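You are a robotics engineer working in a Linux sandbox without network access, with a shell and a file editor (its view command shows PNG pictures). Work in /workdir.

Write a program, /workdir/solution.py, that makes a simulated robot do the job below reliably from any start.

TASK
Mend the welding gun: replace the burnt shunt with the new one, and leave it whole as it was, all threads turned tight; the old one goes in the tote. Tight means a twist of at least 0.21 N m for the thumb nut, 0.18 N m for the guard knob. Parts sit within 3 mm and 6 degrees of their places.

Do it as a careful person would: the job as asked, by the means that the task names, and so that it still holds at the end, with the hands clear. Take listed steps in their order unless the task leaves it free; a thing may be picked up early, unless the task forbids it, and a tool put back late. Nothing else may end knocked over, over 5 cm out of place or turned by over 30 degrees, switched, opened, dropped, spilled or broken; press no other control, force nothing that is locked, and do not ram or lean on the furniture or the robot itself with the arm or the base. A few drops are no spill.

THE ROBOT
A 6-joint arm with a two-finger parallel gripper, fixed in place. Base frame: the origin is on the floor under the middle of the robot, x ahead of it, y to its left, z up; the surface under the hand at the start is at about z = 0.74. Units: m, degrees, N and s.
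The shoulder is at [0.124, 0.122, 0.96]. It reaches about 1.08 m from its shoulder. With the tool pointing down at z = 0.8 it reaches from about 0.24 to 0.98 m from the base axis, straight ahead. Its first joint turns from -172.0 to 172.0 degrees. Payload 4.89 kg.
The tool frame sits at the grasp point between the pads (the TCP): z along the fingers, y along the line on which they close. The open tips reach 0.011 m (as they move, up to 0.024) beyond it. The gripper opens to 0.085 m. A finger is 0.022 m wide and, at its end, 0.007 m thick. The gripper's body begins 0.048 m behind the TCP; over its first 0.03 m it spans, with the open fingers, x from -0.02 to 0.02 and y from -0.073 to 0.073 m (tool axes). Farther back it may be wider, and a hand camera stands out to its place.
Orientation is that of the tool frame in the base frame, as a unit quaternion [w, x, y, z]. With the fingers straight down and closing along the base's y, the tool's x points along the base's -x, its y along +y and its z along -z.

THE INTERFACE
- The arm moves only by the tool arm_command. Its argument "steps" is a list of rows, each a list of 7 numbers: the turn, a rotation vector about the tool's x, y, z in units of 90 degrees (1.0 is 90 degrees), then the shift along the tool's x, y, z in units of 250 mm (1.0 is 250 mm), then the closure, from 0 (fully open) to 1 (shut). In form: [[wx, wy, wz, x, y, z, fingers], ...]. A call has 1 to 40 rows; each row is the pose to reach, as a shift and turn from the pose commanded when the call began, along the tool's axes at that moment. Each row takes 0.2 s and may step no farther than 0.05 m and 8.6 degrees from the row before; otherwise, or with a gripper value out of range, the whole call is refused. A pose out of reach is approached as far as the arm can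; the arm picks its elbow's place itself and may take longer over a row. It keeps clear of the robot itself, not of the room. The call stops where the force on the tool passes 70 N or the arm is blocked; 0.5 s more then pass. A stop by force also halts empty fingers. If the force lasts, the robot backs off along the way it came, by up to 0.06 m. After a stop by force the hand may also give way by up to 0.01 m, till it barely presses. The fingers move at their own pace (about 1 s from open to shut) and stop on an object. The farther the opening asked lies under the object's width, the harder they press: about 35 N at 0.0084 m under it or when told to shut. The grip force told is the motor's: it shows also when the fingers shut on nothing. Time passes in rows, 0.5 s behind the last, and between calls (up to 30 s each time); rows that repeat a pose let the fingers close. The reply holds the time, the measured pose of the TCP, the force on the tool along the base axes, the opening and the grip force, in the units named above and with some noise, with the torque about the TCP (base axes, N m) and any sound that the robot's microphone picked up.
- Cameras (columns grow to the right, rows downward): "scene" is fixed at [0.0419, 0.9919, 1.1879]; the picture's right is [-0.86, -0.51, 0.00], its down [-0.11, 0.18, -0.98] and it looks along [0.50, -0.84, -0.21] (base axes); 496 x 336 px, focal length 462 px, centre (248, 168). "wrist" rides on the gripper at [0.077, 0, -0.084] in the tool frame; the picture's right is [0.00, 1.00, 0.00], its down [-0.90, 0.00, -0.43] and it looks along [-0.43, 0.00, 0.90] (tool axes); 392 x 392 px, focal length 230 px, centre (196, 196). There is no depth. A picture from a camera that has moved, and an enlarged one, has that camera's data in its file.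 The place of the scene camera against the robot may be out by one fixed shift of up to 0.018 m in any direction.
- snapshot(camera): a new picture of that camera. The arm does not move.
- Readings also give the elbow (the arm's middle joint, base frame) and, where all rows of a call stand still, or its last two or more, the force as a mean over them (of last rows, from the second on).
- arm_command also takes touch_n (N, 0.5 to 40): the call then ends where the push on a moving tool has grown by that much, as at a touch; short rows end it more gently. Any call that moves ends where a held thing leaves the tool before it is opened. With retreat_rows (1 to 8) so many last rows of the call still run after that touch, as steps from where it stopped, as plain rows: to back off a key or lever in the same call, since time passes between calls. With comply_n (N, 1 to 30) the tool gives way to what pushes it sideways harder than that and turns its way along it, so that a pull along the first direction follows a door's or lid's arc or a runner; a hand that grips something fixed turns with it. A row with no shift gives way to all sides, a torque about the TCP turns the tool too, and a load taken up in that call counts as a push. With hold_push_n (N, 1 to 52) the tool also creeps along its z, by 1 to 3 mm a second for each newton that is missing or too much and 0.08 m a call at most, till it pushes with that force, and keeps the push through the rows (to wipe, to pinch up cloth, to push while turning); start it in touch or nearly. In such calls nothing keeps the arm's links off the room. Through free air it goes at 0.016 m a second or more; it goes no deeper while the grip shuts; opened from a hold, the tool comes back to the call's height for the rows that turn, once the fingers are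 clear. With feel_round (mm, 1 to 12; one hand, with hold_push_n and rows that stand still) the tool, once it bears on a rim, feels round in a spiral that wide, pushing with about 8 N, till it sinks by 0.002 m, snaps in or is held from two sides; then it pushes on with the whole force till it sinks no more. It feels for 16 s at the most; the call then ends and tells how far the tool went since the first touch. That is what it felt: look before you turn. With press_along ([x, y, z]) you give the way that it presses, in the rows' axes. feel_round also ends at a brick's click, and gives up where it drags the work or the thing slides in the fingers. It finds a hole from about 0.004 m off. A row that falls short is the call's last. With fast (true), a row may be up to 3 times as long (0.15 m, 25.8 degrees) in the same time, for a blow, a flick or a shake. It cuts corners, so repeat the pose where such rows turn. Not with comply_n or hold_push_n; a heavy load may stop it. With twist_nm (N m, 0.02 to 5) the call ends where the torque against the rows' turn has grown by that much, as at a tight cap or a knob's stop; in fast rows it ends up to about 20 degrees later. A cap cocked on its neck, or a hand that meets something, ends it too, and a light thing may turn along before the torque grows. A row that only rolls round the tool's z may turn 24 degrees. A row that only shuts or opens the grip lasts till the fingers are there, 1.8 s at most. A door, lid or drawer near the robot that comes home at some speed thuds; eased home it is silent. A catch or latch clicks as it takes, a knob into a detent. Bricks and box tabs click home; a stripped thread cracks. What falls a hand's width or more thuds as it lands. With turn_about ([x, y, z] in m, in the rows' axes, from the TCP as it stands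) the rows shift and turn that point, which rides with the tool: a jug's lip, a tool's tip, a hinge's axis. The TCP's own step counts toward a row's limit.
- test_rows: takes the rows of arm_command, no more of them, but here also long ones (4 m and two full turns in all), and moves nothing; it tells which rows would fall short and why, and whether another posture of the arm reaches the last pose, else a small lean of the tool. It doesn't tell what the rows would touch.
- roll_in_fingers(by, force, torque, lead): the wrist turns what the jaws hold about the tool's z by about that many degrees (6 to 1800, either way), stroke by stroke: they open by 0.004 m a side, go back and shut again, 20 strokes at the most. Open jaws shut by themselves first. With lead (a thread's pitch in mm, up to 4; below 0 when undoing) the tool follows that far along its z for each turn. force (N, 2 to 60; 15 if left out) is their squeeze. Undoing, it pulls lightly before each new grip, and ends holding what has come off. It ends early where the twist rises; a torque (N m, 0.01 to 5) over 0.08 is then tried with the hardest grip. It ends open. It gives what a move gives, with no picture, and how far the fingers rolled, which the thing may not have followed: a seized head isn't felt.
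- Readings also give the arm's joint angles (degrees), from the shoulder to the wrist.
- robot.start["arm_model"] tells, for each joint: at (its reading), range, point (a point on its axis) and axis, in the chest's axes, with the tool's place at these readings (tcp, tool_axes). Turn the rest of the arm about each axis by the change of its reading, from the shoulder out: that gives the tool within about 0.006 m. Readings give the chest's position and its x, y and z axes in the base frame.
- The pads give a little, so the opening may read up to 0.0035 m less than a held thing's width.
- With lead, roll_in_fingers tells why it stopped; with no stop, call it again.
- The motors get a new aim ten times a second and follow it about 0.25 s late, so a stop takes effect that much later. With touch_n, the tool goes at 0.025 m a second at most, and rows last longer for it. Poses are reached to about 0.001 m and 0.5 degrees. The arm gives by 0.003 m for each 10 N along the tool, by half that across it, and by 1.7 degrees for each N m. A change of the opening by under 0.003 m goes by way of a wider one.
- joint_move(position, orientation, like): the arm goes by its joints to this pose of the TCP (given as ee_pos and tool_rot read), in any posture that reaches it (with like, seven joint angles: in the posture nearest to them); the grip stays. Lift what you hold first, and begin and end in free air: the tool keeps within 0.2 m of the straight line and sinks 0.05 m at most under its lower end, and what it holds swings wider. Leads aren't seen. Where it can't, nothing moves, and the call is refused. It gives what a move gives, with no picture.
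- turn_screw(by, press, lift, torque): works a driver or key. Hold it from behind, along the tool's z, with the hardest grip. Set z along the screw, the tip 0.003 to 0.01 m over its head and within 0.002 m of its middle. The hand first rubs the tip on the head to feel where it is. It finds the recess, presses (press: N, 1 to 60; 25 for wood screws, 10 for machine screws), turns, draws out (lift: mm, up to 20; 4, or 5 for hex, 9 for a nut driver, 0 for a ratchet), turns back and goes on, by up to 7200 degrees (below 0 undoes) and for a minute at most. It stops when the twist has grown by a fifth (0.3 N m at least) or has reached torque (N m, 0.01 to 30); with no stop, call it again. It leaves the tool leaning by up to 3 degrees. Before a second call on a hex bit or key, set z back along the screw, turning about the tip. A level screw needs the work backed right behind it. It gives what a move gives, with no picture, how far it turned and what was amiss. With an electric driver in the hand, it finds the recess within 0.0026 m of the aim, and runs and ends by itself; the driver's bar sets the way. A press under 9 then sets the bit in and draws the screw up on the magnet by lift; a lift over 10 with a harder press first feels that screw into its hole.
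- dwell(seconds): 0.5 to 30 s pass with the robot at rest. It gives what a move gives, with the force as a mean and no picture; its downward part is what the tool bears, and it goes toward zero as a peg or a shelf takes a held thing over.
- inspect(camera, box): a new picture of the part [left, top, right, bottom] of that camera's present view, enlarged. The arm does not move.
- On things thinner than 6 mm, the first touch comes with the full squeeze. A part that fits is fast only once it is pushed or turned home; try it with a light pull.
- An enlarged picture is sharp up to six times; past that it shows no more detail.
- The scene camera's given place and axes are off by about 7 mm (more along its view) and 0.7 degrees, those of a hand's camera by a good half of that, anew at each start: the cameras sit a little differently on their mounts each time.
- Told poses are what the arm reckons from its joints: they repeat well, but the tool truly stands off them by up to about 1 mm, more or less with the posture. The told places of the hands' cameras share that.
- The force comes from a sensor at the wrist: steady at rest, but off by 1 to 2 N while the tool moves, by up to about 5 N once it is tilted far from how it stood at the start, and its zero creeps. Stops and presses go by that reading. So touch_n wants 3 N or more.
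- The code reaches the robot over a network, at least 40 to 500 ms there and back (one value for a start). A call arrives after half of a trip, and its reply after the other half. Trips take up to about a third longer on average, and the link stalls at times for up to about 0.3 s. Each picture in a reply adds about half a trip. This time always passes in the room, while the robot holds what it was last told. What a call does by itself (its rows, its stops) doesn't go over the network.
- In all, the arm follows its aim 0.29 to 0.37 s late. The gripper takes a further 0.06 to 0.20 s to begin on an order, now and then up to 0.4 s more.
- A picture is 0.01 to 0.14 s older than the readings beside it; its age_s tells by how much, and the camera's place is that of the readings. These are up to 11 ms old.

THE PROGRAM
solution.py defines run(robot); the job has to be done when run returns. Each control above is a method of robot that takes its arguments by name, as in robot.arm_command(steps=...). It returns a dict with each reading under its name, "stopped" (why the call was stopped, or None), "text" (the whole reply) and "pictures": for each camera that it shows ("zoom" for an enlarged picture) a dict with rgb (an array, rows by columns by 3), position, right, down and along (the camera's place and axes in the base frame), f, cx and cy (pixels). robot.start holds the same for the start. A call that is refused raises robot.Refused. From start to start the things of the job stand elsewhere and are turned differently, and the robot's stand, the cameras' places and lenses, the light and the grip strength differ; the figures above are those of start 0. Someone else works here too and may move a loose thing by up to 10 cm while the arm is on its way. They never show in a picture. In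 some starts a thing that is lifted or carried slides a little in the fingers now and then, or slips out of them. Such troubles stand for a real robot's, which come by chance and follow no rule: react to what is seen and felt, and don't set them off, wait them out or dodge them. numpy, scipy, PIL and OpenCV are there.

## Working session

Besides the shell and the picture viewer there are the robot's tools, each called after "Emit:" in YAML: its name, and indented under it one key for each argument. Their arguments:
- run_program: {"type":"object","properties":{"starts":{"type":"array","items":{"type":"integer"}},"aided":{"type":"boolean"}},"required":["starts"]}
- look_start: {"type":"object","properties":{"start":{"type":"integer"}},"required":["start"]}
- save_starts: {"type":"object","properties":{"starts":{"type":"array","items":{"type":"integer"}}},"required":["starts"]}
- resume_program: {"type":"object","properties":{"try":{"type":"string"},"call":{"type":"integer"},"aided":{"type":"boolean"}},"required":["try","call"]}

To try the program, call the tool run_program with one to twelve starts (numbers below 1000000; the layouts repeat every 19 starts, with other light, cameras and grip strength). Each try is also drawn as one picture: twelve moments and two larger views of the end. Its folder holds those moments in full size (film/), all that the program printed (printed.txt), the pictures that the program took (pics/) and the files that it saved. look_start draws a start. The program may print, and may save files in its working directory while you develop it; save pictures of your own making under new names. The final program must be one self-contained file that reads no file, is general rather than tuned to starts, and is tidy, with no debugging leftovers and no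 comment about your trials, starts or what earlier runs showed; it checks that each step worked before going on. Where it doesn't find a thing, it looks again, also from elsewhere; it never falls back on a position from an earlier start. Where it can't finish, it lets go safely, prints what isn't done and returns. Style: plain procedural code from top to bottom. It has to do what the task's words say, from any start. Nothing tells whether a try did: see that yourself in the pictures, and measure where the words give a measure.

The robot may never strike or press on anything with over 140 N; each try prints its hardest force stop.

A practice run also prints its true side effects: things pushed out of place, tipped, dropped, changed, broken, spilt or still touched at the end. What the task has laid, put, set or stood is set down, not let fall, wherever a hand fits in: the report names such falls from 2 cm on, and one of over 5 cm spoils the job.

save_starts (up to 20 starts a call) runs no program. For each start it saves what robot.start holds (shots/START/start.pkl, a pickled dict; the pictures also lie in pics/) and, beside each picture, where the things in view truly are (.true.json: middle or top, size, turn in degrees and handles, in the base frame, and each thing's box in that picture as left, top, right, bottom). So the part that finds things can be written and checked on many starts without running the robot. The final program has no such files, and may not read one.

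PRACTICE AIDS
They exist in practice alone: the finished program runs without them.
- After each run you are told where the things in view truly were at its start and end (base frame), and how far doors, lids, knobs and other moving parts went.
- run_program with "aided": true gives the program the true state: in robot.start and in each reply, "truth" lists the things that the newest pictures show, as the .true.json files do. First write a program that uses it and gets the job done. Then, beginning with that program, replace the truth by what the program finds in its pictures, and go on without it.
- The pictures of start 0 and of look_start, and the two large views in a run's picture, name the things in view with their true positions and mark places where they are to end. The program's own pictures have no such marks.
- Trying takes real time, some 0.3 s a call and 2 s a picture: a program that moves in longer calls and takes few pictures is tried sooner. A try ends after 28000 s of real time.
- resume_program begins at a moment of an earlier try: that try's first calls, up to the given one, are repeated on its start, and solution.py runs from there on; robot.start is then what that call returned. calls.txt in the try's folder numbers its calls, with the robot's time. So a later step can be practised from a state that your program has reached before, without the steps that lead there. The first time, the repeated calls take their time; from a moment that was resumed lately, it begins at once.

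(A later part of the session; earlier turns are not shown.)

```bash
cd /workdir/runs; for s in 2 14; do echo == $s; grep -v "^   #" 035_start$s/log.txt | grep -n "guard" | cut -c1-220 | sed -n 1,60p; done; cat ../dev/off.py
```

```text
== 2
1:   @0 guard OK r0.300 free=True score0.86 sup0.83 vis1.00 merit1.69 next1.16 at[0.4688, 0.4675, 0.8208] h45.2 tl1.3 err([1.8, 0.5, -7.2], 0.2, 0)
12:   @16 guard OK r0.012 free=False score0.87 sup0.98 vis0.92 merit1.94 next0.00 at[0.4675, 0.4664, 0.8279] h-135.0 tl0.0 err([0.5, -0.6, -0.1], -0.0, 0)
13:Done: take off the guard.
78:   @108 guard OK r0.100 free=False score0.91 sup0.91 vis0.91 merit1.91 next1.11 at[0.1769, 0.4025, 0.7399] h-135.2 tl0.0 err([-0.1, -0.5, -0.1], -0.2, 0)
79:DROP guard at [-0.093  0.061  0.15 ]
80:Trying again: the guard was let go on purpose.
81:   LOCATE guard [([-0.184, 0.139, 0.02], [177.0, 2.0, -60.0])] TRUE [([-0.184, 0.141, 0.016], 119, 180)]
82:   @113 guard NONE r0.025 free=True score0.59 sup0.50 vis1.00 merit1.09 next1.07 at[0.2312, 0.438, 0.7643] h-16.1 tl11.9 err([-5.8, 2.0, 24.3], -0.1, 180)
83:   @114 guard NONE no candidates
84:   FETCH guard merit -0.0038 tcp [-0.198, 0.165, 0.034] h 120 tilt 3 w 0.074 upright [   0.89 -160.  ]
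85:   @119 guard NONE r0.252 free=False score0.74 sup0.48 vis1.00 merit1.22 next0.95 at[0.1842, 0.3894, 0.7399] h-136.6 tl0.0 err([-3.8, -4.6, -0.1], 0.4, 180)
86:   @120 guard NONE r0.384 free=False score0.83 sup0.62 vis1.00 merit1.45 next0.98 at[0.1848, 0.3906, 0.7399] h-136.8 tl0.0 err([-3.2, -3.4, -0.1], 0.2, 180)
87:Trying again: the guard does not stand level yet.
88:   LOCATE guard [([-0.249, 0.144, 0.02], [-179.0, 2.0, -2.0])] TRUE [([-0.249, 0.146, 0.016], -2, 180)]
89:   @125 guard NONE r0.025 free=True score0.61 sup0.39 vis0.92 merit1.06 next1.14 at[0.1806, 0.3872, 0.766] h42.9 tl5.4 err([-7.4, -6.8, 26.0], -0.1, 180)
90:   @126 guard NONE no candidates
91:   FETCH guard merit -0.002 tcp [-0.219, 0.142, 0.031] h 178 tilt 1 w 0.074 upright [   0.89 -160.  ]
92:   @131 guard NONE r0.252 free=False score0.75 sup0.53 vis1.00 merit1.27 next0.97 at[0.1776, 0.39, 0.7399] h-139.3 tl0.0 err([-4.4, -4.0, -0.1], -0.3, 180)
93:   @132 guard NONE r0.384 free=False score0.84 sup0.58 vis1.00 merit1.42 next1.03 at[0.1786, 0.3906, 0.7399] h-139.3 tl0.0 err([-3.4, -3.4, -0.1], -0.3, 180)
94:Trying again: the guard does not stand level yet.
95:   LOCATE guard [([-0.253, 0.148, 0.02], [-179.0, 2.0, -4.0])] TRUE [([-0.253, 0.15, 0.016], 176, 180)]
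96:   @137 guard NONE r0.025 free=True score0.61 sup0.56 vis1.00 merit1.17 next1.01 at[0.181, 0.3911, 0.7462] h40.6 tl4.4 err([-1.0, -2.9, 6.2], -0.4, 180)
97:   @138 guard NONE r0.025 free=True score0.60 sup0.56 vis1.00 merit1.17 next1.21 at[0.181, 0.3911, 0.7458] h40.6 tl3.7 err([-1.0, -2.9, 5.8], -0.4, 180)
98:   FETCH guard merit -0.0021 tcp [-0.224, 0.146, 0.031] h 176 tilt 1 w 0.074 upright [   0.89 -160.  ]
99:   @143 guard NONE r0.252 free=False score0.76 sup0.53 vis1.00 merit1.28 next0.98 at[0.1772, 0.3908, 0.7399] h-139.4 tl0.0 err([-3.8, -4.2, -0.1], -0.4, 180)
100:   @144 guard NONE r0.384 free=False score0.83 sup0.60 vis1.00 merit1.43 next1.04 at[0.1784, 0.3912, 0.7399] h-139.5 tl0.0 err([-2.6, -3.8, -0.1], -0.5, 180)
101:Trying again: the guard does not stand level yet.
102:   LOCATE guard [([-0.253, 0.149, 0.021], [-179.0, 2.0, -4.0])] TRUE [([-0.253, 0.152, 0.016], -4, 180)]
103:   @149 guard NONE r0.025 free=True score0.60 sup0.59 vis1.00 merit1.19 next1.00 at[0.1804, 0.3914, 0.7462] h40.4 tl3.7 err([-0.6, -3.6, 6.2], -0.6, 180)
104:   @150 guard NONE r0.025 free=True score0.60 sup0.41 vis0.92 merit1.06 next1.21 at[0.1756, 0.3871, 0.7645] h41.0 tl4.6 err([-5.4, -7.9, 24.5], -0.0, 180)
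105:   FETCH guard merit -0.0021 tcp [-0.224, 0.147, 0.032] h 176 tilt 1 w 0.074 upright [   0.89 -160.  ]
106:   @155 guard NONE r0.252 free=False score0.74 sup0.53 vis1.00 merit1.28 next0.98 at[0.1791, 0.3875, 0.7399] h-138.2 tl0.0 err([-3.9, -4.5, -0.1], -0.2, 180)
107:   @156 guard NONE r0.384 free=False score0.83 sup0.59 vis1.00 merit1.42 next1.01 at[0.1801, 0.3885, 0.7399] h-138.2 tl0.0 err([-2.9, -3.5, -0.1], -0.2, 180)
108:Trying again: the guard does not stand level yet.
109:   LOCATE guard [([-0.255, 0.146, 0.024], [25.0, 0.0, -3.0])] TRUE [([-0.254, 0.148, 0.016], 177, 180)]
110:   @161 guard OK r0.025 free=True score0.83 sup0.61 vis1.00 merit1.45 next1.39 at[0.1781, 0.3965, 0.7325] h42.2 tl9.8 err([-4.9, 4.5, -7.5], 0.2, 180)
111:   @166 guard NONE r0.100 free=False score0.60 sup0.48 vis0.89 merit1.15 next0.94 at[0.1866, 0.3963, 0.7325] h41.8 tl0.0 err([3.6, 4.3, -7.5], -0.2, 180)
113:   @171 guard NONE r0.100 free=False score0.53 sup0.24 vis0.90 merit0.83 next1.00 at[0.1713, 0.4001, 0.7399] h-137.9 tl0.0 err([-4.7, -2.9, -0.1], -1.9, 180)
114:   @172 guard NONE r0.252 free=False score0.76 sup0.53 vis1.00 merit1.28 next1.00 at[0.1718, 0.3987, 0.7399] h-136.6 tl0.0 err([-4.2, -4.3, -0.1], -0.6, 180)
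115:   @173 guard NONE r0.384 free=False score0.84 sup0.64 vis1.00 merit1.48 next1.04 at[0.1722, 0.3997, 0.7399] h-136.5 tl0.0 err([-3.8, -3.3, -0.1], -0.5, 180)
116:   @174 guard NONE r0.360 free=False score0.60 sup0.50 vis0.90 merit1.17 next0.76 at[0.1541, 0.4049, 0.7399] h-136.5 tl0.0 err([-21.9, 1.9, -0.1], -0.5, 180)
117:   @175 guard NONE r0.360 free=False score0.72 sup0.43 vis0.94 merit1.19 next0.88 at[0.1627, 0.3945, 0.7399] h-137.3 tl0.0 err([-13.3, -8.5, -0.1], -1.3, 180)
118:   @176 guard NONE r0.384 free=False score0.78 sup0.40 vis1.00 merit1.18 next0.88 at[0.1653, 0.3972, 0.7399] h-136.8 tl0.0 err([-10.7, -5.8, -0.1], -0.8, 180)
119:   @177 guard NONE r0.384 free=False score0.66 sup0.61 vis0.90 merit1.34 next1.14 at[0.1676, 0.4128, 0.7399] h-136.8 tl0.0 err([-8.4, 9.8, -0.1], -0.8, 180)
120:   @178 guard NONE r0.360 free=False score0.79 sup0.55 vis1.00 merit1.34 next0.96 at[0.168, 0.3945, 0.7399] h-136.9 tl0.0 err([-8.0, -8.5, -0.1], -0.9, 180)
121:Trying again: the guard is not where it was.
122:   LOCATE guard [([-0.247, 0.156, 0.022], [-174.0, -0.0, -1.0])] TRUE [([-0.251, 0.161, 0.016], -1, 180)]
123:   @183 guard NONE r0.025 free=True score0.57 sup0.59 vis1.00 merit1.16 next1.05 at[0.1764, 0.4032, 0.7395] h43.6 tl3.1 err([0.4, 0.2, -0.5], -0.4, 180)
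124:   @184 guard OK r0.025 free=True score0.88 sup0.66 vis1.00 merit1.54 next1.34 at[0.1756, 0.3958, 0.7276] h-137.7 tl10.9 err([-0.4, -7.2, -12.4], -1.7, 180)
125:   @189 guard NONE r0.100 free=False score0.59 sup0.45 vis0.90 merit1.11 next1.02 at[0.1696, 0.3967, 0.7276] h-136.5 tl0.0 err([-6.4, -6.3, -12.4], -0.5, 180)
126:Trying again: the fingers met something beside the guard.
127:   @194 guard NONE r0.100 free=False score0.58 sup0.24 vis0.90 merit0.88 next1.02 at[0.1704, 0.3994, 0.7276] h-134.5 tl0.0 err([-5.6, -3.6, -12.4], 1.5, 180)
128:   @195 guard NONE r0.252 free=False score0.74 sup0.49 vis1.00 merit1.23 next0.96 at[0.1714, 0.3982, 0.7399] h-136.6 tl0.0 err([-4.6, -4.8, -0.1], -0.6, 180)
129:   @196 guard NONE r0.384 free=False score0.84 sup0.56 vis1.00 merit1.40 next1.01 at[0.1725, 0.3988, 0.7399] h-136.4 tl0.0 err([-3.5, -4.2, -0.1], -0.4, 180)
130:   @197 guard NONE r0.360 free=False score0.60 sup0.48 vis0.90 merit1.15 next0.89 at[0.1539, 0.4031, 0.7399] h-135.9 tl0.0 err([-22.1, 0.1, -0.1], 0.1, 180)
131:   @198 guard NONE r0.360 free=False score0.64 sup0.44 vis0.91 merit1.14 next0.95 at[0.1622, 0.3948, 0.7399] h-137.2 tl0.0 err([-13.8, -8.2, -0.1], -1.2, 180)
132:   @199 guard NONE r0.384 free=False score0.77 sup0.60 vis1.00 merit1.38 next1.03 at[0.1675, 0.394, 0.7399] h-136.7 tl0.0 err([-8.5, -9.0, -0.1], -0.7, 180)
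133:   @200 guard NONE r0.384 free=False score0.68 sup0.45 vis0.92 merit1.19 next1.14 at[0.1679, 0.4122, 0.7399] h-136.4 tl0.0 err([-8.1, 9.2, -0.1], -0.4, 180)
134:   @201 guard NONE r0.360 free=False score0.79 sup0.62 vis1.00 merit1.40 next0.98 at[0.1676, 0.3937, 0.7399] h-136.7 tl0.0 err([-8.4, -9.3, -0.1], -0.7, 180)
135:Trying again: the guard is not where it was.
== 14
1:   @0 guard OK r0.300 free=True score0.84 sup0.89 vis1.00 merit1.73 next0.95 at[0.4717, 0.5393, 0.8251] h44.9 tl1.1 err([4.7, 2.3, -2.9], -0.1, 0)
12:   @16 guard OK r0.012 free=False score0.90 sup0.95 vis0.92 merit1.92 next0.00 at[0.4663, 0.5379, 0.8275] h-135.0 tl0.0 err([-0.7, 0.9, -0.5], 0.0, 0)
13:Done: take off the guard.
66:   @87 guard OK r0.100 free=False score0.90 sup0.83 vis0.90 merit1.82 next1.06 at[0.1772, 0.4467, 0.7395] h-135.0 tl0.0 err([-0.8, -0.3, -0.5], 0.0, 0)
67:DROP guard at [-0.066  0.034  0.15 ]
68:Trying again: the guard was let go on purpose.
69:   LOCATE guard [([-0.235, 0.038, 0.027], [-179.0, 2.0, 36.0])] TRUE [([-0.237, 0.037, 0.016], -145, 180)]
70:   @92 guard NONE r0.025 free=True score0.52 sup0.64 vis1.00 merit1.16 next0.79 at[0.2723, 0.4031, 0.7283] h79.7 tl14.8 err([-0.7, 7.1, -11.7], -0.3, 180)
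71:   @93 guard NONE no candidates
72:   FETCH guard merit -0.0029 tcp [-0.211, 0.055, 0.038] h -144 tilt 1 w 0.074 upright [   0.89 -160.  ]
73:   @98 guard NONE r0.252 free=False score0.69 sup0.51 vis1.00 merit1.20 next0.93 at[0.182, 0.4324, 0.7395] h-138.3 tl0.0 err([-5.0, -4.6, -0.5], -0.3, 180)
74:   @99 guard NONE r0.384 free=False score0.80 sup0.58 vis1.00 merit1.38 next1.11 at[0.183, 0.4336, 0.7395] h-138.4 tl0.0 err([-4.0, -3.4, -0.5], -0.4, 180)
75:Trying again: the guard does not stand level yet.
76:   LOCATE guard [([-0.273, 0.125, 0.024], [-177.0, -2.0, -3.0])] TRUE [([-0.269, 0.126, 0.016], -3, 180)]
77:   @104 guard NONE r0.025 free=True score0.50 sup0.50 vis1.00 merit1.00 next0.81 at[0.1841, 0.4353, 0.7442] h41.8 tl4.6 err([-2.9, -1.7, 4.2], -0.2, 180)
78:   @105 guard NONE no candidates
79:   FETCH guard merit -0.0021 tcp [-0.243, 0.123, 0.038] h 178 tilt 3 w 0.074 upright [   0.89 -160.  ]
80:   @110 guard NONE r0.252 free=False score0.69 sup0.33 vis1.00 merit1.02 next0.91 at[0.1791, 0.4305, 0.7395] h-134.5 tl0.0 err([-5.9, -2.5, -0.5], 0.5, 180)
81:   @111 guard NONE r0.384 free=False score0.82 sup0.56 vis1.00 merit1.39 next1.07 at[0.1822, 0.4294, 0.7395] h-134.6 tl0.0 err([-2.8, -3.6, -0.5], 0.4, 180)
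82:Trying again: the guard does not stand level yet.
83:   LOCATE guard [([-0.276, 0.123, 0.025], [32.0, -0.0, 0.0])] TRUE [([-0.273, 0.125, 0.016], -180, 180)]
84:   @116 guard OK r0.025 free=True score0.72 sup0.81 vis1.00 merit1.53 next1.30 at[0.1915, 0.4356, 0.72] h45.8 tl13.6 err([6.5, 2.6, -20.0], 0.8, 180)
85:   @121 guard NONE r0.100 free=False score0.55 sup0.38 vis0.92 merit0.98 next0.99 at[0.1882, 0.4341, 0.72] h45.4 tl0.0 err([3.2, 1.1, -20.0], 0.4, 180)
86:Trying again: the fingers met something beside the guard.
87:   @126 guard NONE r0.100 free=False score0.58 sup0.39 vis0.92 merit1.03 next1.02 at[0.1878, 0.4344, 0.72] h45.3 tl0.0 err([2.8, 1.4, -20.0], 0.3, 180)
88:   @127 guard NONE r0.252 free=False score0.72 sup0.33 vis1.00 merit1.06 next0.93 at[0.1792, 0.4308, 0.7395] h45.4 tl0.0 err([-5.8, -2.2, -0.5], 0.4, 180)
89:   @128 guard NONE r0.384 free=False score0.83 sup0.57 vis1.00 merit1.40 next0.98 at[0.1822, 0.4298, 0.7395] h45.4 tl0.0 err([-2.8, -3.2, -0.5], 0.4, 180)
90:   @129 guard NONE r0.360 free=False score0.61 sup0.53 vis0.91 merit1.20 next0.85 at[0.1667, 0.4294, 0.7395] h45.9 tl0.0 err([-18.3, -3.6, -0.5], 0.9, 180)
91:   @130 guard NONE r0.360 free=False score0.77 sup0.56 vis1.00 merit1.34 next0.89 at[0.1768, 0.4224, 0.7395] h45.2 tl0.0 err([-8.2, -10.6, -0.5], 0.2, 180)
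92:   @131 guard NONE r0.384 free=False score0.78 sup0.58 vis1.00 merit1.37 next0.90 at[0.1767, 0.4222, 0.7395] h45.0 tl0.0 err([-8.3, -10.8, -0.5], 0.0, 180)
93:   @132 guard NONE r0.384 free=False score0.62 sup0.52 vis0.90 merit1.21 next1.03 at[0.1727, 0.4476, 0.7395] h45.3 tl0.0 err([-12.3, 14.6, -0.5], 0.3, 180)
94:   @133 guard NONE r0.360 free=False score0.76 sup0.59 vis1.00 merit1.35 next0.85 at[0.1754, 0.4213, 0.7395] h45.3 tl0.0 err([-9.6, -11.7, -0.5], 0.3, 180)
95:Trying again: the guard is not where it was.
96:   LOCATE guard [([-0.27, 0.121, 0.027], [178.0, -1.0, 1.0])] TRUE [([-0.273, 0.125, 0.016], -180, 180)]
97:   @138 guard NONE r0.025 free=True score0.47 sup0.72 vis1.00 merit1.19 next0.83 at[0.1867, 0.4408, 0.7245] h43.9 tl16.0 err([1.7, 7.8, -15.5], -1.1, 180)
98:   @139 guard OK r0.025 free=True score0.84 sup0.86 vis1.00 merit1.70 next1.62 at[0.1852, 0.4326, 0.7091] h45.4 tl0.5 err([0.2, -0.4, -30.9], 0.4, 180)
99:   @144 guard OK r0.100 free=False score0.66 sup0.69 vis0.92 merit1.41 next1.00 at[0.1852, 0.4327, 0.7091] h45.4 tl0.0 err([0.2, -0.3, -30.9], 0.4, 180)
100:Trying again: the fingers met something beside the guard.
101:   @149 guard OK r0.100 free=False score0.68 sup0.65 vis0.90 merit1.41 next0.92 at[0.1854, 0.4326, 0.7091] h45.4 tl0.0 err([0.4, -0.4, -30.9], 0.4, 180)
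102:Trying again: the fingers met something beside the guard.
103:   @154 guard OK r0.100 free=False score0.69 sup0.72 vis0.92 merit1.47 next0.96 at[0.1851, 0.4324, 0.7091] h45.4 tl0.0 err([0.1, -0.6, -30.9], 0.4, 180)
104:Trying again: the fingers met something beside the guard.
105:   @159 guard OK r0.100 free=False score0.68 sup0.67 vis0.92 merit1.41 next0.94 at[0.185, 0.4325, 0.7091] h45.5 tl0.0 err([-0.0, -0.5, -30.9], 0.5, 180)
106:Trying again: the fingers met something beside the guard.
107:   @164 guard OK r0.100 free=False score0.67 sup0.64 vis0.92 merit1.37 next0.91 at[0.1849, 0.4322, 0.7091] h45.3 tl0.0 err([-0.1, -0.8, -30.9], 0.3, 180)
108:Trying again: the fingers met something beside the guard.
109:   @169 guard OK r0.100 free=False score0.68 sup0.63 vis0.90 merit1.39 next0.89 at[0.1851, 0.4324, 0.7091] h45.4 tl0.0 err([0.1, -0.6, -30.9], 0.4, 180)
110:Trying again: the fingers met something beside the guard.
111:   @174 guard OK r0.100 free=False score0.69 sup0.70 vis0.92 merit1.45 next0.91 at[0.1853, 0.4321, 0.7091] h45.3 tl0.0 err([0.3, -0.9, -30.9], 0.3, 180)
112:Stopped: the fingers met something beside the guard. Not done: fit the guard; fit the knob.
# offline helpers
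import main as M, numpy as np, cv2, pickle, glob
from main import *
def setup():
    now.camera_error=np.eye(4); now.held=None; now.aside=None; now.blocked=[]; now.shoulder=np.array([.06,0,.96])
    now.parts={name: Record(name=name, kind=kind, offset=offset, place=None, on_gun=True) for name, kind, offset in PARTS}
def T4(p,R):
    T=np.eye(4); T[:3,:3]=R; T[:3,3]=p; return T
def draw(view,kind=None,place=None,sc=1):
    im=view.image.copy(); im[view.seen<0.5]=im[view.seen<0.5]*0.7+[0,60,0]
    im=cv2.resize(np.clip(im,0,255).astype('u1'),None,fx=sc,fy=sc)
    if place is not None:
        xy, outward, wall = kind.edges[:, :2], kind.edges[:, 2:4], kind.edges[:, 4]
        facing = ((apply(inv(place), view.camera[:3, 3])[:2] - xy) * outward).sum(1) > 0
        for x,y in (project(view,apply(place,np.column_stack([xy, kind.top - wall * facing])))+.5)*sc: 
            if 0<=x<im.shape[1] and 0<=y<im.shape[0]: im[int(y),int(x)]=(255,0,255)
    return im
def mont(T,cols,out='/tmp/m.png'):
    h=max(t.shape[0] for t in T); w=max(t.shape[1] for t in T)
    T=[np.pad(t,((0,h-t.shape[0]),(0,w-t.shape[1]),(0,0))) for t in T]
    while len(T)%cols: T.append(T[0]*0)
    cv2.imwrite(out,np.vstack([np.hstack(T[k:k+cols]) for k in range(0,len(T),cols)])[:,:,::-1])
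```

```bash
cd /workdir/runs; cat 03*/log.txt | grep "^   #" | sed 's/.*o0\.[0-9]* *//' | sed 's/[0-9.-]\+/N/g' | sort | uniq -c | sort -rn | head -30 | cut -c1-260; grep -h "short" 0*/log.txt | head -5 | cut -c1-420; grep -h "Trying again" 03*/log.txt | sort | uniq -c | sort -rn
```

```text
  11932 
    344 stopped in row N: TOUCH
     98 out of reach, approached as far as the arm can: row N (row N: the arm would meet the robot's body; short by N m and N degrees)
     74 fingers rolled: N | strokes: N | stopped: the twist at the wrist rose to the torque asked for
     10 heard: thud
      8 stopped in row N: the held thing left the tool; the commanded pose is now the measured one
      3 the tool went since the first touch: [N, N, N] | stopped in row N: it sank and bears again, or is held from two sides; the commanded pose is now the measured one
      3 heard: thud | stopped in row N: the held thing left the tool; the commanded pose is now the measured one
      2 the tool went since the first touch: [N, N, N]
   #25 t66 arm_29  p[0.0903, -0.3148, 1.1007] h114.0 tl0.0 j7 -43.6 F[0.2, 0.6, -0.4] Tz0.01 o0.085 out of reach, approached as far as the arm can: row 17 (row 17: the arm would meet the robot's body; short by 0.01 m and 1.0 degrees)
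   #34 t89 arm_18  p[-0.0437, -0.5528, 1.0997] h86.4 tl0.5 j7 -20.8 F[0.4, 0.6, -0.7] Tz0.0 o0.085 out of reach, approached as far as the arm can: row 14 (row 14: the arm would meet the robot's body; short by 0.031 m and 3.0 degrees)
   #38 t100 arm_28  p[0.0822, -0.287, 1.0978] h105.9 tl0.1 j7 -39.3 F[0.4, 0.5, -0.5] Tz0.0 o0.085 out of reach, approached as far as the arm can: row 14 (row 14: the arm would meet the robot's body; short by 0.04 m and 5.0 degrees)
   #47 t122 arm_18  p[-0.0426, -0.5525, 1.1003] h86.8 tl0.5 j7 -21.2 F[0.3, 0.5, 0.3] Tz0.02 o0.085 out of reach, approached as far as the arm can: row 14 (row 14: the arm would meet the robot's body; short by 0.033 m and 3.0 degrees)
   #51 t133 arm_29  p[0.0822, -0.2867, 1.1003] h105.8 tl0.2 j7 -39.3 F[0.3, 0.8, -0.1] Tz-0.01 o0.085 out of reach, approached as far as the arm can: row 14 (row 14: the arm would meet the robot's body; short by 0.019 m and 2.0 degrees)
     11 Trying again: the hand met something on its way.
     11 Trying again: the fingers met something beside the guard.
      9 Trying again: the front washer was let go on purpose.
      8 Trying again: the front nut is not where it was.
      8 Trying again: the fingers met something beside the knob.
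      8 Trying again: the fingers met something beside the burnt shunt.
      7 Trying again: the fingers met something beside the front washer.
      6 Trying again: the guard does not stand level yet.
      4 Trying again: the tote does not stay in one place.
      4 Trying again: the knob did not come away.
      4 Trying again: the guard was let go on purpose.
      4 Trying again: the front washer slipped out of the fingers.
      3 Trying again: the guard is not where it was.
      2 Trying again: the rear washer was let go on purpose.
      2 Trying again: the knob does not stand level yet.
      2 Trying again: the guard slipped out of the fingers.
      2 Trying again: the front nut slipped out of the fingers.
      2 Trying again: the burnt shunt was let go on purpose.
      1 Trying again: the rear washer slipped out of the fingers.
      1 Trying again: the rear washer is not where it was.
      1 Trying again: the rear nut was let go on purpose.
      1 Trying again: the rear nut slipped out of the fingers.
      1 Trying again: the new shunt was let go on purpose.
      1 Trying again: the new shunt slipped out of the fingers.
      1 Trying again: the knob slipped out of the fingers.
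      1 Trying again: the knob is not where it was.
      1 Trying again: the front nut did not take on its thread.
      1 Trying again: the fingers shut to 7 mm, which is not the front nut.
      1 Trying again: the burnt shunt does not stand level yet.
      1 Trying again: the burnt shunt did not come away.
```

```bash
cd /workdir/runs; grep -c "out of reach" 03*/log.txt; grep -h "out of reach" 031*/log.txt | head -12 | cut -c1-260; grep -n -B4 -A3 "the hand met something\|tote does not stay" 03[015]*/log.txt | cut -c1-250 | head -90
```

```text
030_start0/log.txt:0
030_start15/log.txt:0
030_start5/log.txt:0
030_start7/log.txt:0
031_start1/log.txt:0
031_start7/log.txt:0
031_start8/log.txt:26
031_start9/log.txt:0
032_start1/log.txt:0
033_start1/log.txt:0
034_start1/log.txt:0
035_start10/log.txt:0
035_start11/log.txt:0
035_start12/log.txt:0
035_start13/log.txt:0
035_start14/log.txt:13
035_start2/log.txt:59
035_start3/log.txt:0
035_start6/log.txt:0
   #230 t606 arm_7  p[0.1478, 0.375, 1.0165] h-135.2 tl0.2 j7 11.7 F[-0.1, 0.3, 0.2] Tz-0.01 o0.0464 out of reach, approached as far as the arm can: row 4 (row 4: the arm would meet the robot's body; short by 0.038 m and 0.0 degrees)
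   #231 t607 arm_4  p[0.1478, 0.3751, 1.0165] h-135.2 tl0.1 j7 11.7 F[-0.3, 0.2, 0.2] Tz-0.01 o0.0464 out of reach, approached as far as the arm can: row 1 (row 1: the arm would meet the robot's body; short by 0.037 m and 0.0 degrees)
   #287 t716 arm_10  p[0.1429, 0.3809, 1.039] h-135.2 tl0.1 j7 12.7 F[-0.4, 0.4, 0.6] Tz0.0 o0.0476 out of reach, approached as far as the arm can: row 3 (row 3: the arm would meet the robot's body; short by 0.032 m and 0.0 degrees)
   #288 t718 arm_8  p[0.1428, 0.381, 1.039] h-135.2 tl0.1 j7 12.8 F[-0.2, 0.2, 0.8] Tz0.0 o0.0476 out of reach, approached as far as the arm can: row 1 (row 1: the arm would meet the robot's body; short by 0.037 m and 0.0 degrees)
   #289 t719 arm_8  p[0.1428, 0.381, 1.039] h-135.2 tl0.1 j7 12.8 F[-0.1, 0.2, 0.9] Tz0.01 o0.0476 out of reach, approached as far as the arm can: row 1 (row 1: the arm would meet the robot's body; short by 0.037 m and 0.0 degrees)
   #291 t721 arm_3  p[0.1428, 0.381, 1.039] h-135.2 tl0.1 j7 12.8 F[0.0, 0.2, 0.7] Tz0.0 o0.0476 out of reach, approached as far as the arm can: row 1 (row 1: the arm would meet the robot's body; short by 0.021 m and 0.0 degrees)
   #292 t722 arm_3  p[0.1428, 0.381, 1.039] h-135.2 tl0.1 j7 12.8 F[-0.4, 0.3, 0.7] Tz-0.01 o0.0476 out of reach, approached as far as the arm can: row 1 (row 1: the arm would meet the robot's body; short by 0.021 m and 0.0 degrees)
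   #299 t737 arm_12  p[0.1565, 0.3815, 1.0607] h-134.7 tl0.1 j7 10.6 F[-0.3, 0.5, 0.6] Tz0.01 o0.0476 out of reach, approached as far as the arm can: row 8 (row 8: the arm would meet the robot's body; short by 0.036 m and 0.0 degrees)
   #300 t738 arm_5  p[0.1564, 0.3813, 1.0607] h-134.7 tl0.0 j7 10.6 F[-0.2, 0.6, 0.7] Tz0.0 o0.0476 out of reach, approached as far as the arm can: row 1 (row 1: the arm would meet the robot's body; short by 0.036 m and 0.0 degrees)
   #301 t740 arm_5  p[0.1564, 0.3813, 1.0607] h-134.7 tl0.0 j7 10.6 F[-0.1, 0.5, 0.6] Tz0.02 o0.0476 out of reach, approached as far as the arm can: row 1 (row 1: the arm would meet the robot's body; short by 0.037 m and 0.0 degrees)
   #303 t742 arm_3  p[0.1564, 0.3813, 1.0607] h-134.7 tl0.0 j7 10.6 F[-0.2, 0.4, 0.5] Tz-0.01 o0.0476 out of reach, approached as far as the arm can: row 1 (row 1: the arm would meet the robot's body; short by 0.029 m and 0.0 degrees)
   #304 t743 arm_3  p[0.1564, 0.3813, 1.0607] h-134.7 tl0.0 j7 10.6 F[0.0, 0.6, 0.6] Tz-0.01 o0.0476 out of reach, approached as far as the arm can: row 1 (row 1: the arm would meet the robot's body; short by 0.029 m and 0.0 degrees)
030_start7/log.txt-324-   @37 tote NONE no candidates
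030_start7/log.txt-325-   #330 t737 arm_5  p[0.8425, 0.33, 1.0604] h-135.0 tl0.1 j7 -31.3 F[-0.95, 0.93, -3.29] Tz0.01 o0.0441 
030_start7/log.txt-326-   #331 t739 arm_4  p[0.8262, 0.3668, 1.0597] h-135.0 tl0.1 j7 -28.6 F[0.25, 1.17, -4.49] Tz0.0 o0.0441 
030_start7/log.txt-327-   @38 tote OK r0.384 free=False score0.47 sup0.93 vis0.48 merit1.91 next0.00 at[0.9299, 0.4163, 0.7399] h-31.4 tl0.0 err([-0.1, -1.7, -0.1], -0.4, None)
030_start7/log.txt:328:Trying again: the tote does not stay in one place.
030_start7/log.txt-329-   #333 t742 arm_4  p[0.843, 0.3299, 1.0596] h-121.6 tl0.3 j7 -44.6 F[0.22, 0.88, -4.27] Tz-0.01 o0.0441 
030_start7/log.txt-330-   #334 t744 arm_4  p[0.8264, 0.3666, 1.0599] h-121.3 tl0.3 j7 -42.3 F[0.14, 1.37, -4.26] Tz-0.01 o0.0441 
030_start7/log.txt-331-   #335 t753 arm_40 {'touch_n': 8} p[0.8736, 0.3891, 0.8796] h-121.3 tl0.3 j7 -41.8 F[0.24, 1.15, -4.05] Tz-0.01 o0.0441 
--
030_start7/log.txt-388-   #392 t869 arm_5  p[0.8429, 0.3296, 1.0595] h-135.0 tl0.2 j7 -31.3 F[-0.78, 0.66, -3.5] Tz0.0 o0.0441 
030_start7/log.txt-389-   #393 t870 arm_4  p[0.8264, 0.3667, 1.06] h-135.0 tl0.2 j7 -28.6 F[0.67, 0.91, -4.72] Tz0.02 o0.0441 
030_start7/log.txt-390-   #394 t872 arm_3  p[0.8263, 0.3667, 1.0604] h-134.9 tl0.3 j7 -28.5 F[0.72, 0.97, -4.96] Tz0.02 o0.0441 
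030_start7/log.txt-391-   @53 tote OK r0.384 free=False score0.47 sup0.93 vis0.49 merit1.89 next0.00 at[0.9298, 0.4163, 0.7399] h-31.4 tl0.0 err([-0.2, -1.7, -0.1], -0.4, None)
030_start7/log.txt:392:Trying again: the tote does not stay in one place.
030_start7/log.txt-393-   #396 t875 arm_4  p[0.842, 0.3294, 1.0602] h-121.3 tl0.1 j7 -45.0 F[0.48, 0.54, -4.75] Tz-0.01 o0.0441 
030_start7/log.txt-394-   #397 t877 arm_4  p[0.8261, 0.3667, 1.0602] h-121.3 tl0.2 j7 -42.2 F[0.44, 0.84, -4.25] Tz0.03 o0.0441 
030_start7/log.txt-395-   #398 t885 arm_40 {'touch_n': 8} p[0.8745, 0.3893, 0.8799] h-121.3 tl0.1 j7 -41.7 F[0.41, 0.9, -4.09] Tz0.02 o0.0441 
--
030_start7/log.txt-457-   #460 t1008 arm_5  p[0.8424, 0.3298, 1.0602] h-135.3 tl0.3 j7 -30.8 F[-0.65, 0.56, -2.92] Tz-0.01 o0.0441 
030_start7/log.txt-458-   #461 t1009 arm_4  p[0.8261, 0.3668, 1.0601] h-135.0 tl0.2 j7 -28.7 F[0.37, 0.84, -4.42] Tz0.01 o0.0441 
030_start7/log.txt-459-   #462 t1010 arm_3  p[0.8264, 0.3669, 1.0598] h-135.0 tl0.4 j7 -28.6 F[0.48, 0.66, -4.2] Tz0.0 o0.0441 
030_start7/log.txt-460-   @68 tote OK r0.384 free=False score0.48 sup0.85 vis0.49 merit1.83 next0.00 at[0.9298, 0.4163, 0.7399] h-31.4 tl0.0 err([-0.2, -1.7, -0.1], -0.4, None)
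030_start7/log.txt:461:Trying again: the tote does not stay in one place.
030_start7/log.txt-462-   #464 t1014 arm_4  p[0.8429, 0.3294, 1.0594] h-121.7 tl0.4 j7 -44.5 F[0.56, 0.66, -4.2] Tz0.03 o0.0441 
030_start7/log.txt-463-   #465 t1015 arm_4  p[0.8262, 0.3666, 1.0604] h-121.2 tl0.3 j7 -42.2 F[0.15, 0.81, -4.38] Tz-0.01 o0.0441 
030_start7/log.txt-464-   #466 t1024 arm_40 {'touch_n': 8} p[0.8744, 0.3902, 0.8788] h-121.2 tl0.4 j7 -41.7 F[0.3, 0.73, -4.15] Tz0.01 o0.0441 
--
030_start7/log.txt-528-   #530 t1149 arm_5  p[0.8435, 0.3298, 1.0603] h-134.8 tl0.2 j7 -31.5 F[-0.86, 0.27, -3.03] Tz0.0 o0.0441 
030_start7/log.txt-529-   #531 t1150 arm_4  p[0.8259, 0.3669, 1.0599] h-134.8 tl0.1 j7 -28.7 F[0.36, 0.63, -4.56] Tz0.01 o0.0441 
030_start7/log.txt-530-   #532 t1152 arm_3  p[0.8261, 0.3663, 1.0594] h-135.3 tl0.1 j7 -28.2 F[0.15, 0.32, -4.54] Tz0.01 o0.0441 
030_start7/log.txt-531-   @83 tote OK r0.384 free=False score0.42 sup0.87 vis0.48 merit1.74 next0.00 at[0.93, 0.4166, 0.7399] h-31.4 tl0.0 err([-0.0, -1.4, -0.1], -0.4, None)
030_start7/log.txt:532:Trying again: the tote does not stay in one place.
030_start7/log.txt-533-   #534 t1155 arm_4  p[0.8433, 0.3295, 1.0592] h-121.4 tl0.4 j7 -45.0 F[0.35, 0.72, -4.35] Tz0.01 o0.0441 
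030_start7/log.txt-534-   #535 t1156 arm_4  p[0.8257, 0.3674, 1.0599] h-121.4 tl0.3 j7 -42.0 F[0.22, 0.89, -4.57] Tz0.01 o0.0441 
030_start7/log.txt-535-   #536 t1165 arm_40 {'touch_n': 8} p[0.8734, 0.3906, 0.8789] h-121.4 tl0.2 j7 -41.6 F[0.3, 0.38, -4.11] Tz0.01 o0.0441 
--
030_start7/log.txt-598-   #599 t1288 arm_5  p[0.8428, 0.3306, 1.0599] h-135.0 tl0.2 j7 -31.1 F[-0.74, 0.66, -2.93] Tz0.0 o0.0441 
030_start7/log.txt-599-   #600 t1289 arm_3  p[0.8266, 0.3671, 1.0602] h-135.0 tl0.2 j7 -28.4 F[0.26, 1.08, -4.35] Tz0.0 o0.0441 
030_start7/log.txt-600-   #601 t1290 arm_3  p[0.8257, 0.3663, 1.0598] h-135.0 tl0.4 j7 -28.5 F[0.8, 0.68, -4.51] Tz0.01 o0.0441 
030_start7/log.txt-601-   @98 tote OK r0.384 free=False score0.47 sup0.89 vis0.49 merit1.86 next0.00 at[0.9298, 0.4162, 0.7399] h-31.4 tl0.0 err([-0.2, -1.8, -0.1], -0.4, None)
030_start7/log.txt:602:Stopped: the tote does not stay in one place. Not done: lay the burnt shunt in the tote; fit the new shunt; fit the rear washer; fit the front washer; fit the rear nut; fit the front nut; fit the guard; fit the knob.
030_start7/log.txt-603-   #603 t1296 arm_14  p[0.7134, 0.3186, 1.0603] h135.3 tl0.1 j7 59.9 F[0.65, 0.87, -4.36] Tz-0.02 o0.0441 
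030_start7/log.txt-604-   #604 t1304 arm_40 {'touch_n': 8} p[0.7137, 0.3184, 0.8711] h134.8 tl0.0 j7 60.4 F[0.55, 0.9, -3.92] Tz0.01 o0.0441 
030_start7/log.txt-605-   #605 t1308 arm_14 {'touch_n': 8} p[0.7132, 0.3184, 0.8117] h134.8 tl0.0 j7 60.4 F[0.57, 1.03, -4.18] Tz0.01 o0.0441 
--
035_start11/log.txt-1104-   @264 front washer NONE r0.384 free=False score0.63 sup0.52 vis1.00 merit1.15 next1.06 at[0.1992, 0.671, 0.7395] h-134.9 tl0.0 err([-119.8, 116.0, -5.5], -6.9, 94)
035_start11/log.txt-1105-   #1186 t2041 arm_12  p[0.207, 0.4214, 1.0581] h-135.4 tl0.4 j7 8.8 F[-1.05, -1.05, 1.34] Tz-0.01 o0.0493 
035_start11/log.txt-1106-   #1187 t2042 arm_3  p[0.2094, 0.4213, 1.0395] h-135.0 tl0.2 j7 7.9 F[-0.79, -0.41, 1.52] Tz0.03 o0.0493 
035_start11/log.txt-1107-   @265 front washer NONE r0.360 free=False score0.67 sup0.71 vis1.00 merit1.38 next0.00 at[0.326, 0.5636, 0.7395] h-134.9 tl0.0 err([7.0, 8.6, -5.5], -6.9, 94)
035_start11/log.txt:1108:Trying again: the hand met something on its way.
035_start11/log.txt-1109-   #1189 t2044 arm_4  p[0.2095, 0.4211, 1.0892] h-135.0 tl0.2 j7 7.9 F[-1.55, -0.95, 1.47] Tz0.0 o0.0493 
035_start11/log.txt-1110-   #1190 t2046 arm_8  p[0.2761, 0.6313, 1.0905] h-135.0 tl0.2 j7 14.5 F[-1.51, -0.1, 1.35] Tz0.02 o0.0493 
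035_start11/log.txt-1111-   #1191 t2048 arm_3  p[0.2772, 0.632, 1.0896] h-135.0 tl0.3 j7 14.4 F[-1.54, -1.06, 1.41] Tz0.01 o0.0493 
--
035_start11/log.txt-1163-   @283 front washer NONE r0.384 free=False score0.69 sup0.61 vis1.00 merit1.30 next1.07 at[0.1993, 0.6708, 0.7395] h-134.9 tl0.0 err([-119.7, 115.8, -5.5], -6.9, 94)
035_start11/log.txt-1164-   #1250 t2135 arm_12  p[0.2076, 0.4214, 1.0589] h-135.4 tl0.1 j7 8.7 F[-1.26, -0.59, 1.02] Tz0.03 o0.0493 
035_start11/log.txt-1165-   #1251 t2136 arm_3  p[0.2089, 0.4206, 1.0403] h-135.0 tl0.2 j7 8.0 F[-1.02, -0.27, 1.53] Tz0.04 o0.0493 
035_start11/log.txt-1166-   @284 front washer NONE r0.360 free=False score0.66 sup0.74 vis1.00 merit1.40 next0.00 at[0.3258, 0.5632, 0.7395] h-134.9 tl0.0 err([6.8, 8.2, -5.5], -6.9, 94)
035_start11/log.txt:1167:Trying again: the hand met something on its way.
035_start11/log.txt-1168-   #1253 t2138 arm_4  p[0.2088, 0.4205, 1.0897] h-135.0 tl0.2 j7 8.0 F[-1.32, -0.91, 1.52] Tz0.02 o0.0493 
035_start11/log.txt-1169-   #1254 t2140 arm_8  p[0.276, 0.6322, 1.0896] h-135.0 tl0.2 j7 14.5 F[-1.08, -0.12, 1.63] Tz0.03 o0.0493 
035_start11/log.txt-1170-   #1255 t2142 arm_3  p[0.2776, 0.6315, 1.0897] h-135.0 tl0.2 j7 14.3 F[-1.36, -0.91, 1.7] Tz0.02 o0.0493 
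--
035_start13/log.txt-515-   #558 t1104 arm_9  p[0.6027, 0.5016, 1.0919] h179.9 tl0.5 j7 32.3 F[-0.02, 0.64, 0.02] Tz-0.02 o0.0528 
035_start13/log.txt-516-   #559 t1105 arm_3  p[0.6238, 0.5236, 1.0909] h-179.7 tl0.3 j7 32.5 F[-0.15, 0.64, 0.89] Tz-0.02 o0.0528 
035_start13/log.txt-517-   #560 t1114 arm_40 {'touch_n': 8} p[0.624, 0.524, 0.9049] h-179.7 tl0.3 j7 32.5 F[0.19, 0.71, 0.53] Tz-0.02 o0.0528 
035_start13/log.txt-518-   #561 t1118 arm_24 {'touch_n': 8} p[0.6244, 0.5246, 0.8363] h-179.9 tl0.1 j7 32.8 F[-0.7, -0.8, 1.8] Tz-0.01 o0.0528 stopped in row 17: TOUCH
035_start13/log.txt:519:Trying again: the hand met something on its way.
035_start13/log.txt-520-   #562 t1120 arm_4  p[0.6245, 0.5239, 0.9148] h-179.9 tl0.3 j7 32.8 F[-0.48, 0.61, 0.25] Tz-0.01 o0.0528 
035_start13/log.txt-521-   #563 t1123 arm_7  p[0.6243, 0.5229, 1.0907] h-179.9 tl0.3 j7 32.8 F[-0.9, 0.36, 0.27] Tz-0.04 o0.0528 
035_start13/log.txt-522-   #564 t1124 arm_3  p[0.6028, 0.5021, 1.0902] h-179.9 tl0.3 j7 32.3 F[-0.12, 0.5, -0.3] Tz0.0 o0.0528 
--
035_start13/log.txt-531-   #577 t1147 arm_19  p[0.6004, 0.5015, 1.092] h0.5 tl0.3 j7 -148.2 F[-0.26, 0.68, 0.22] Tz-0.03 o0.0528 
035_start13/log.txt-532-   #578 t1148 arm_3  p[0.6243, 0.5232, 1.0899] h0.5 tl0.3 j7 -147.7 F[-0.71, 0.65, 0.61] Tz-0.02 o0.0528 
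035_start13/log.txt-533-   #579 t1157 arm_40 {'touch_n': 8} p[0.6256, 0.523, 0.9005] h0.1 tl0.2 j7 -147.3 F[-0.18, 0.33, 0.76] Tz-0.02 o0.0528 
035_start13/log.txt-534-   #580 t1161 arm_23 {'touch_n': 8} p[0.6248, 0.5237, 0.8364] h0.1 tl0.2 j7 -147.4 F[-2.5, 0.1, 2.3] Tz0.04 o0.0528 stopped in row 16: TOUCH
035_start13/log.txt:535:Trying again: the hand met something on its way.
035_start13/log.txt-536-   #581 t1163 arm_4  p[0.6244, 0.5238, 0.9144] h0.1 tl0.2 j7 -147.2 F[-0.55, 0.16, -0.08] Tz-0.02 o0.0528 
035_start13/log.txt-537-   #582 t1166 arm_7  p[0.6244, 0.5235, 1.0905] h0.1 tl0.2 j7 -147.2 F[-0.7, 0.02, 0.8] Tz-0.02 o0.0528 
035_start13/log.txt-538-   #583 t1167 arm_3  p[0.602, 0.5016, 1.0907] h0.1 tl0.2 j7 -147.7 F[0.35, 0.67, -0.2] Tz-0.03 o0.0528 
--
035_start13/log.txt-547-   #596 t1190 arm_9  p[0.6013, 0.5017, 1.0911] h-135.0 tl0.2 j7 -12.7 F[-0.37, 0.55, 0.45] Tz-0.04 o0.0528 
035_start13/log.txt-548-   #597 t1191 arm_3  p[0.6238, 0.5237, 1.0905] h-135.0 tl0.2 j7 -12.2 F[-0.57, 0.57, 0.46] Tz-0.03 o0.0528 
035_start13/log.txt-549-   #598 t1200 arm_40 {'touch_n': 8} p[0.6249, 0.5232, 0.9015] h-135.0 tl0.3 j7 -12.1 F[-0.08, 0.52, 0.82] Tz-0.01 o0.0528 
035_start13/log.txt-550-   #599 t1204 arm_24 {'touch_n': 8} p[0.6249, 0.5233, 0.8383] h-134.5 tl0.5 j7 -12.6 F[-0.5, 0.7, 1.6] Tz-0.02 o0.0528 stopped in row 15: TOUCH
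035_start13/log.txt:551:Trying again: the hand met something on its way.
035_start13/log.txt-552-   #600 t1206 arm_4  p[0.6246, 0.5232, 0.9152] h-134.5 tl0.3 j7 -12.6 F[-0.52, -0.24, -0.08] Tz-0.02 o0.0528 
035_start13/log.txt-553-   #601 t1208 arm_7  p[0.625, 0.5222, 1.0902] h-134.5 tl0.4 j7 -12.7 F[-0.36, -0.32, 0.42] Tz-0.01 o0.0528 
035_start13/log.txt-554-   #602 t1210 arm_3  p[0.603, 0.5013, 1.0906] h-134.5 tl0.3 j7 -13.2 F[0.63, 0.43, 0.3] Tz-0.01 o0.0528 
--
```

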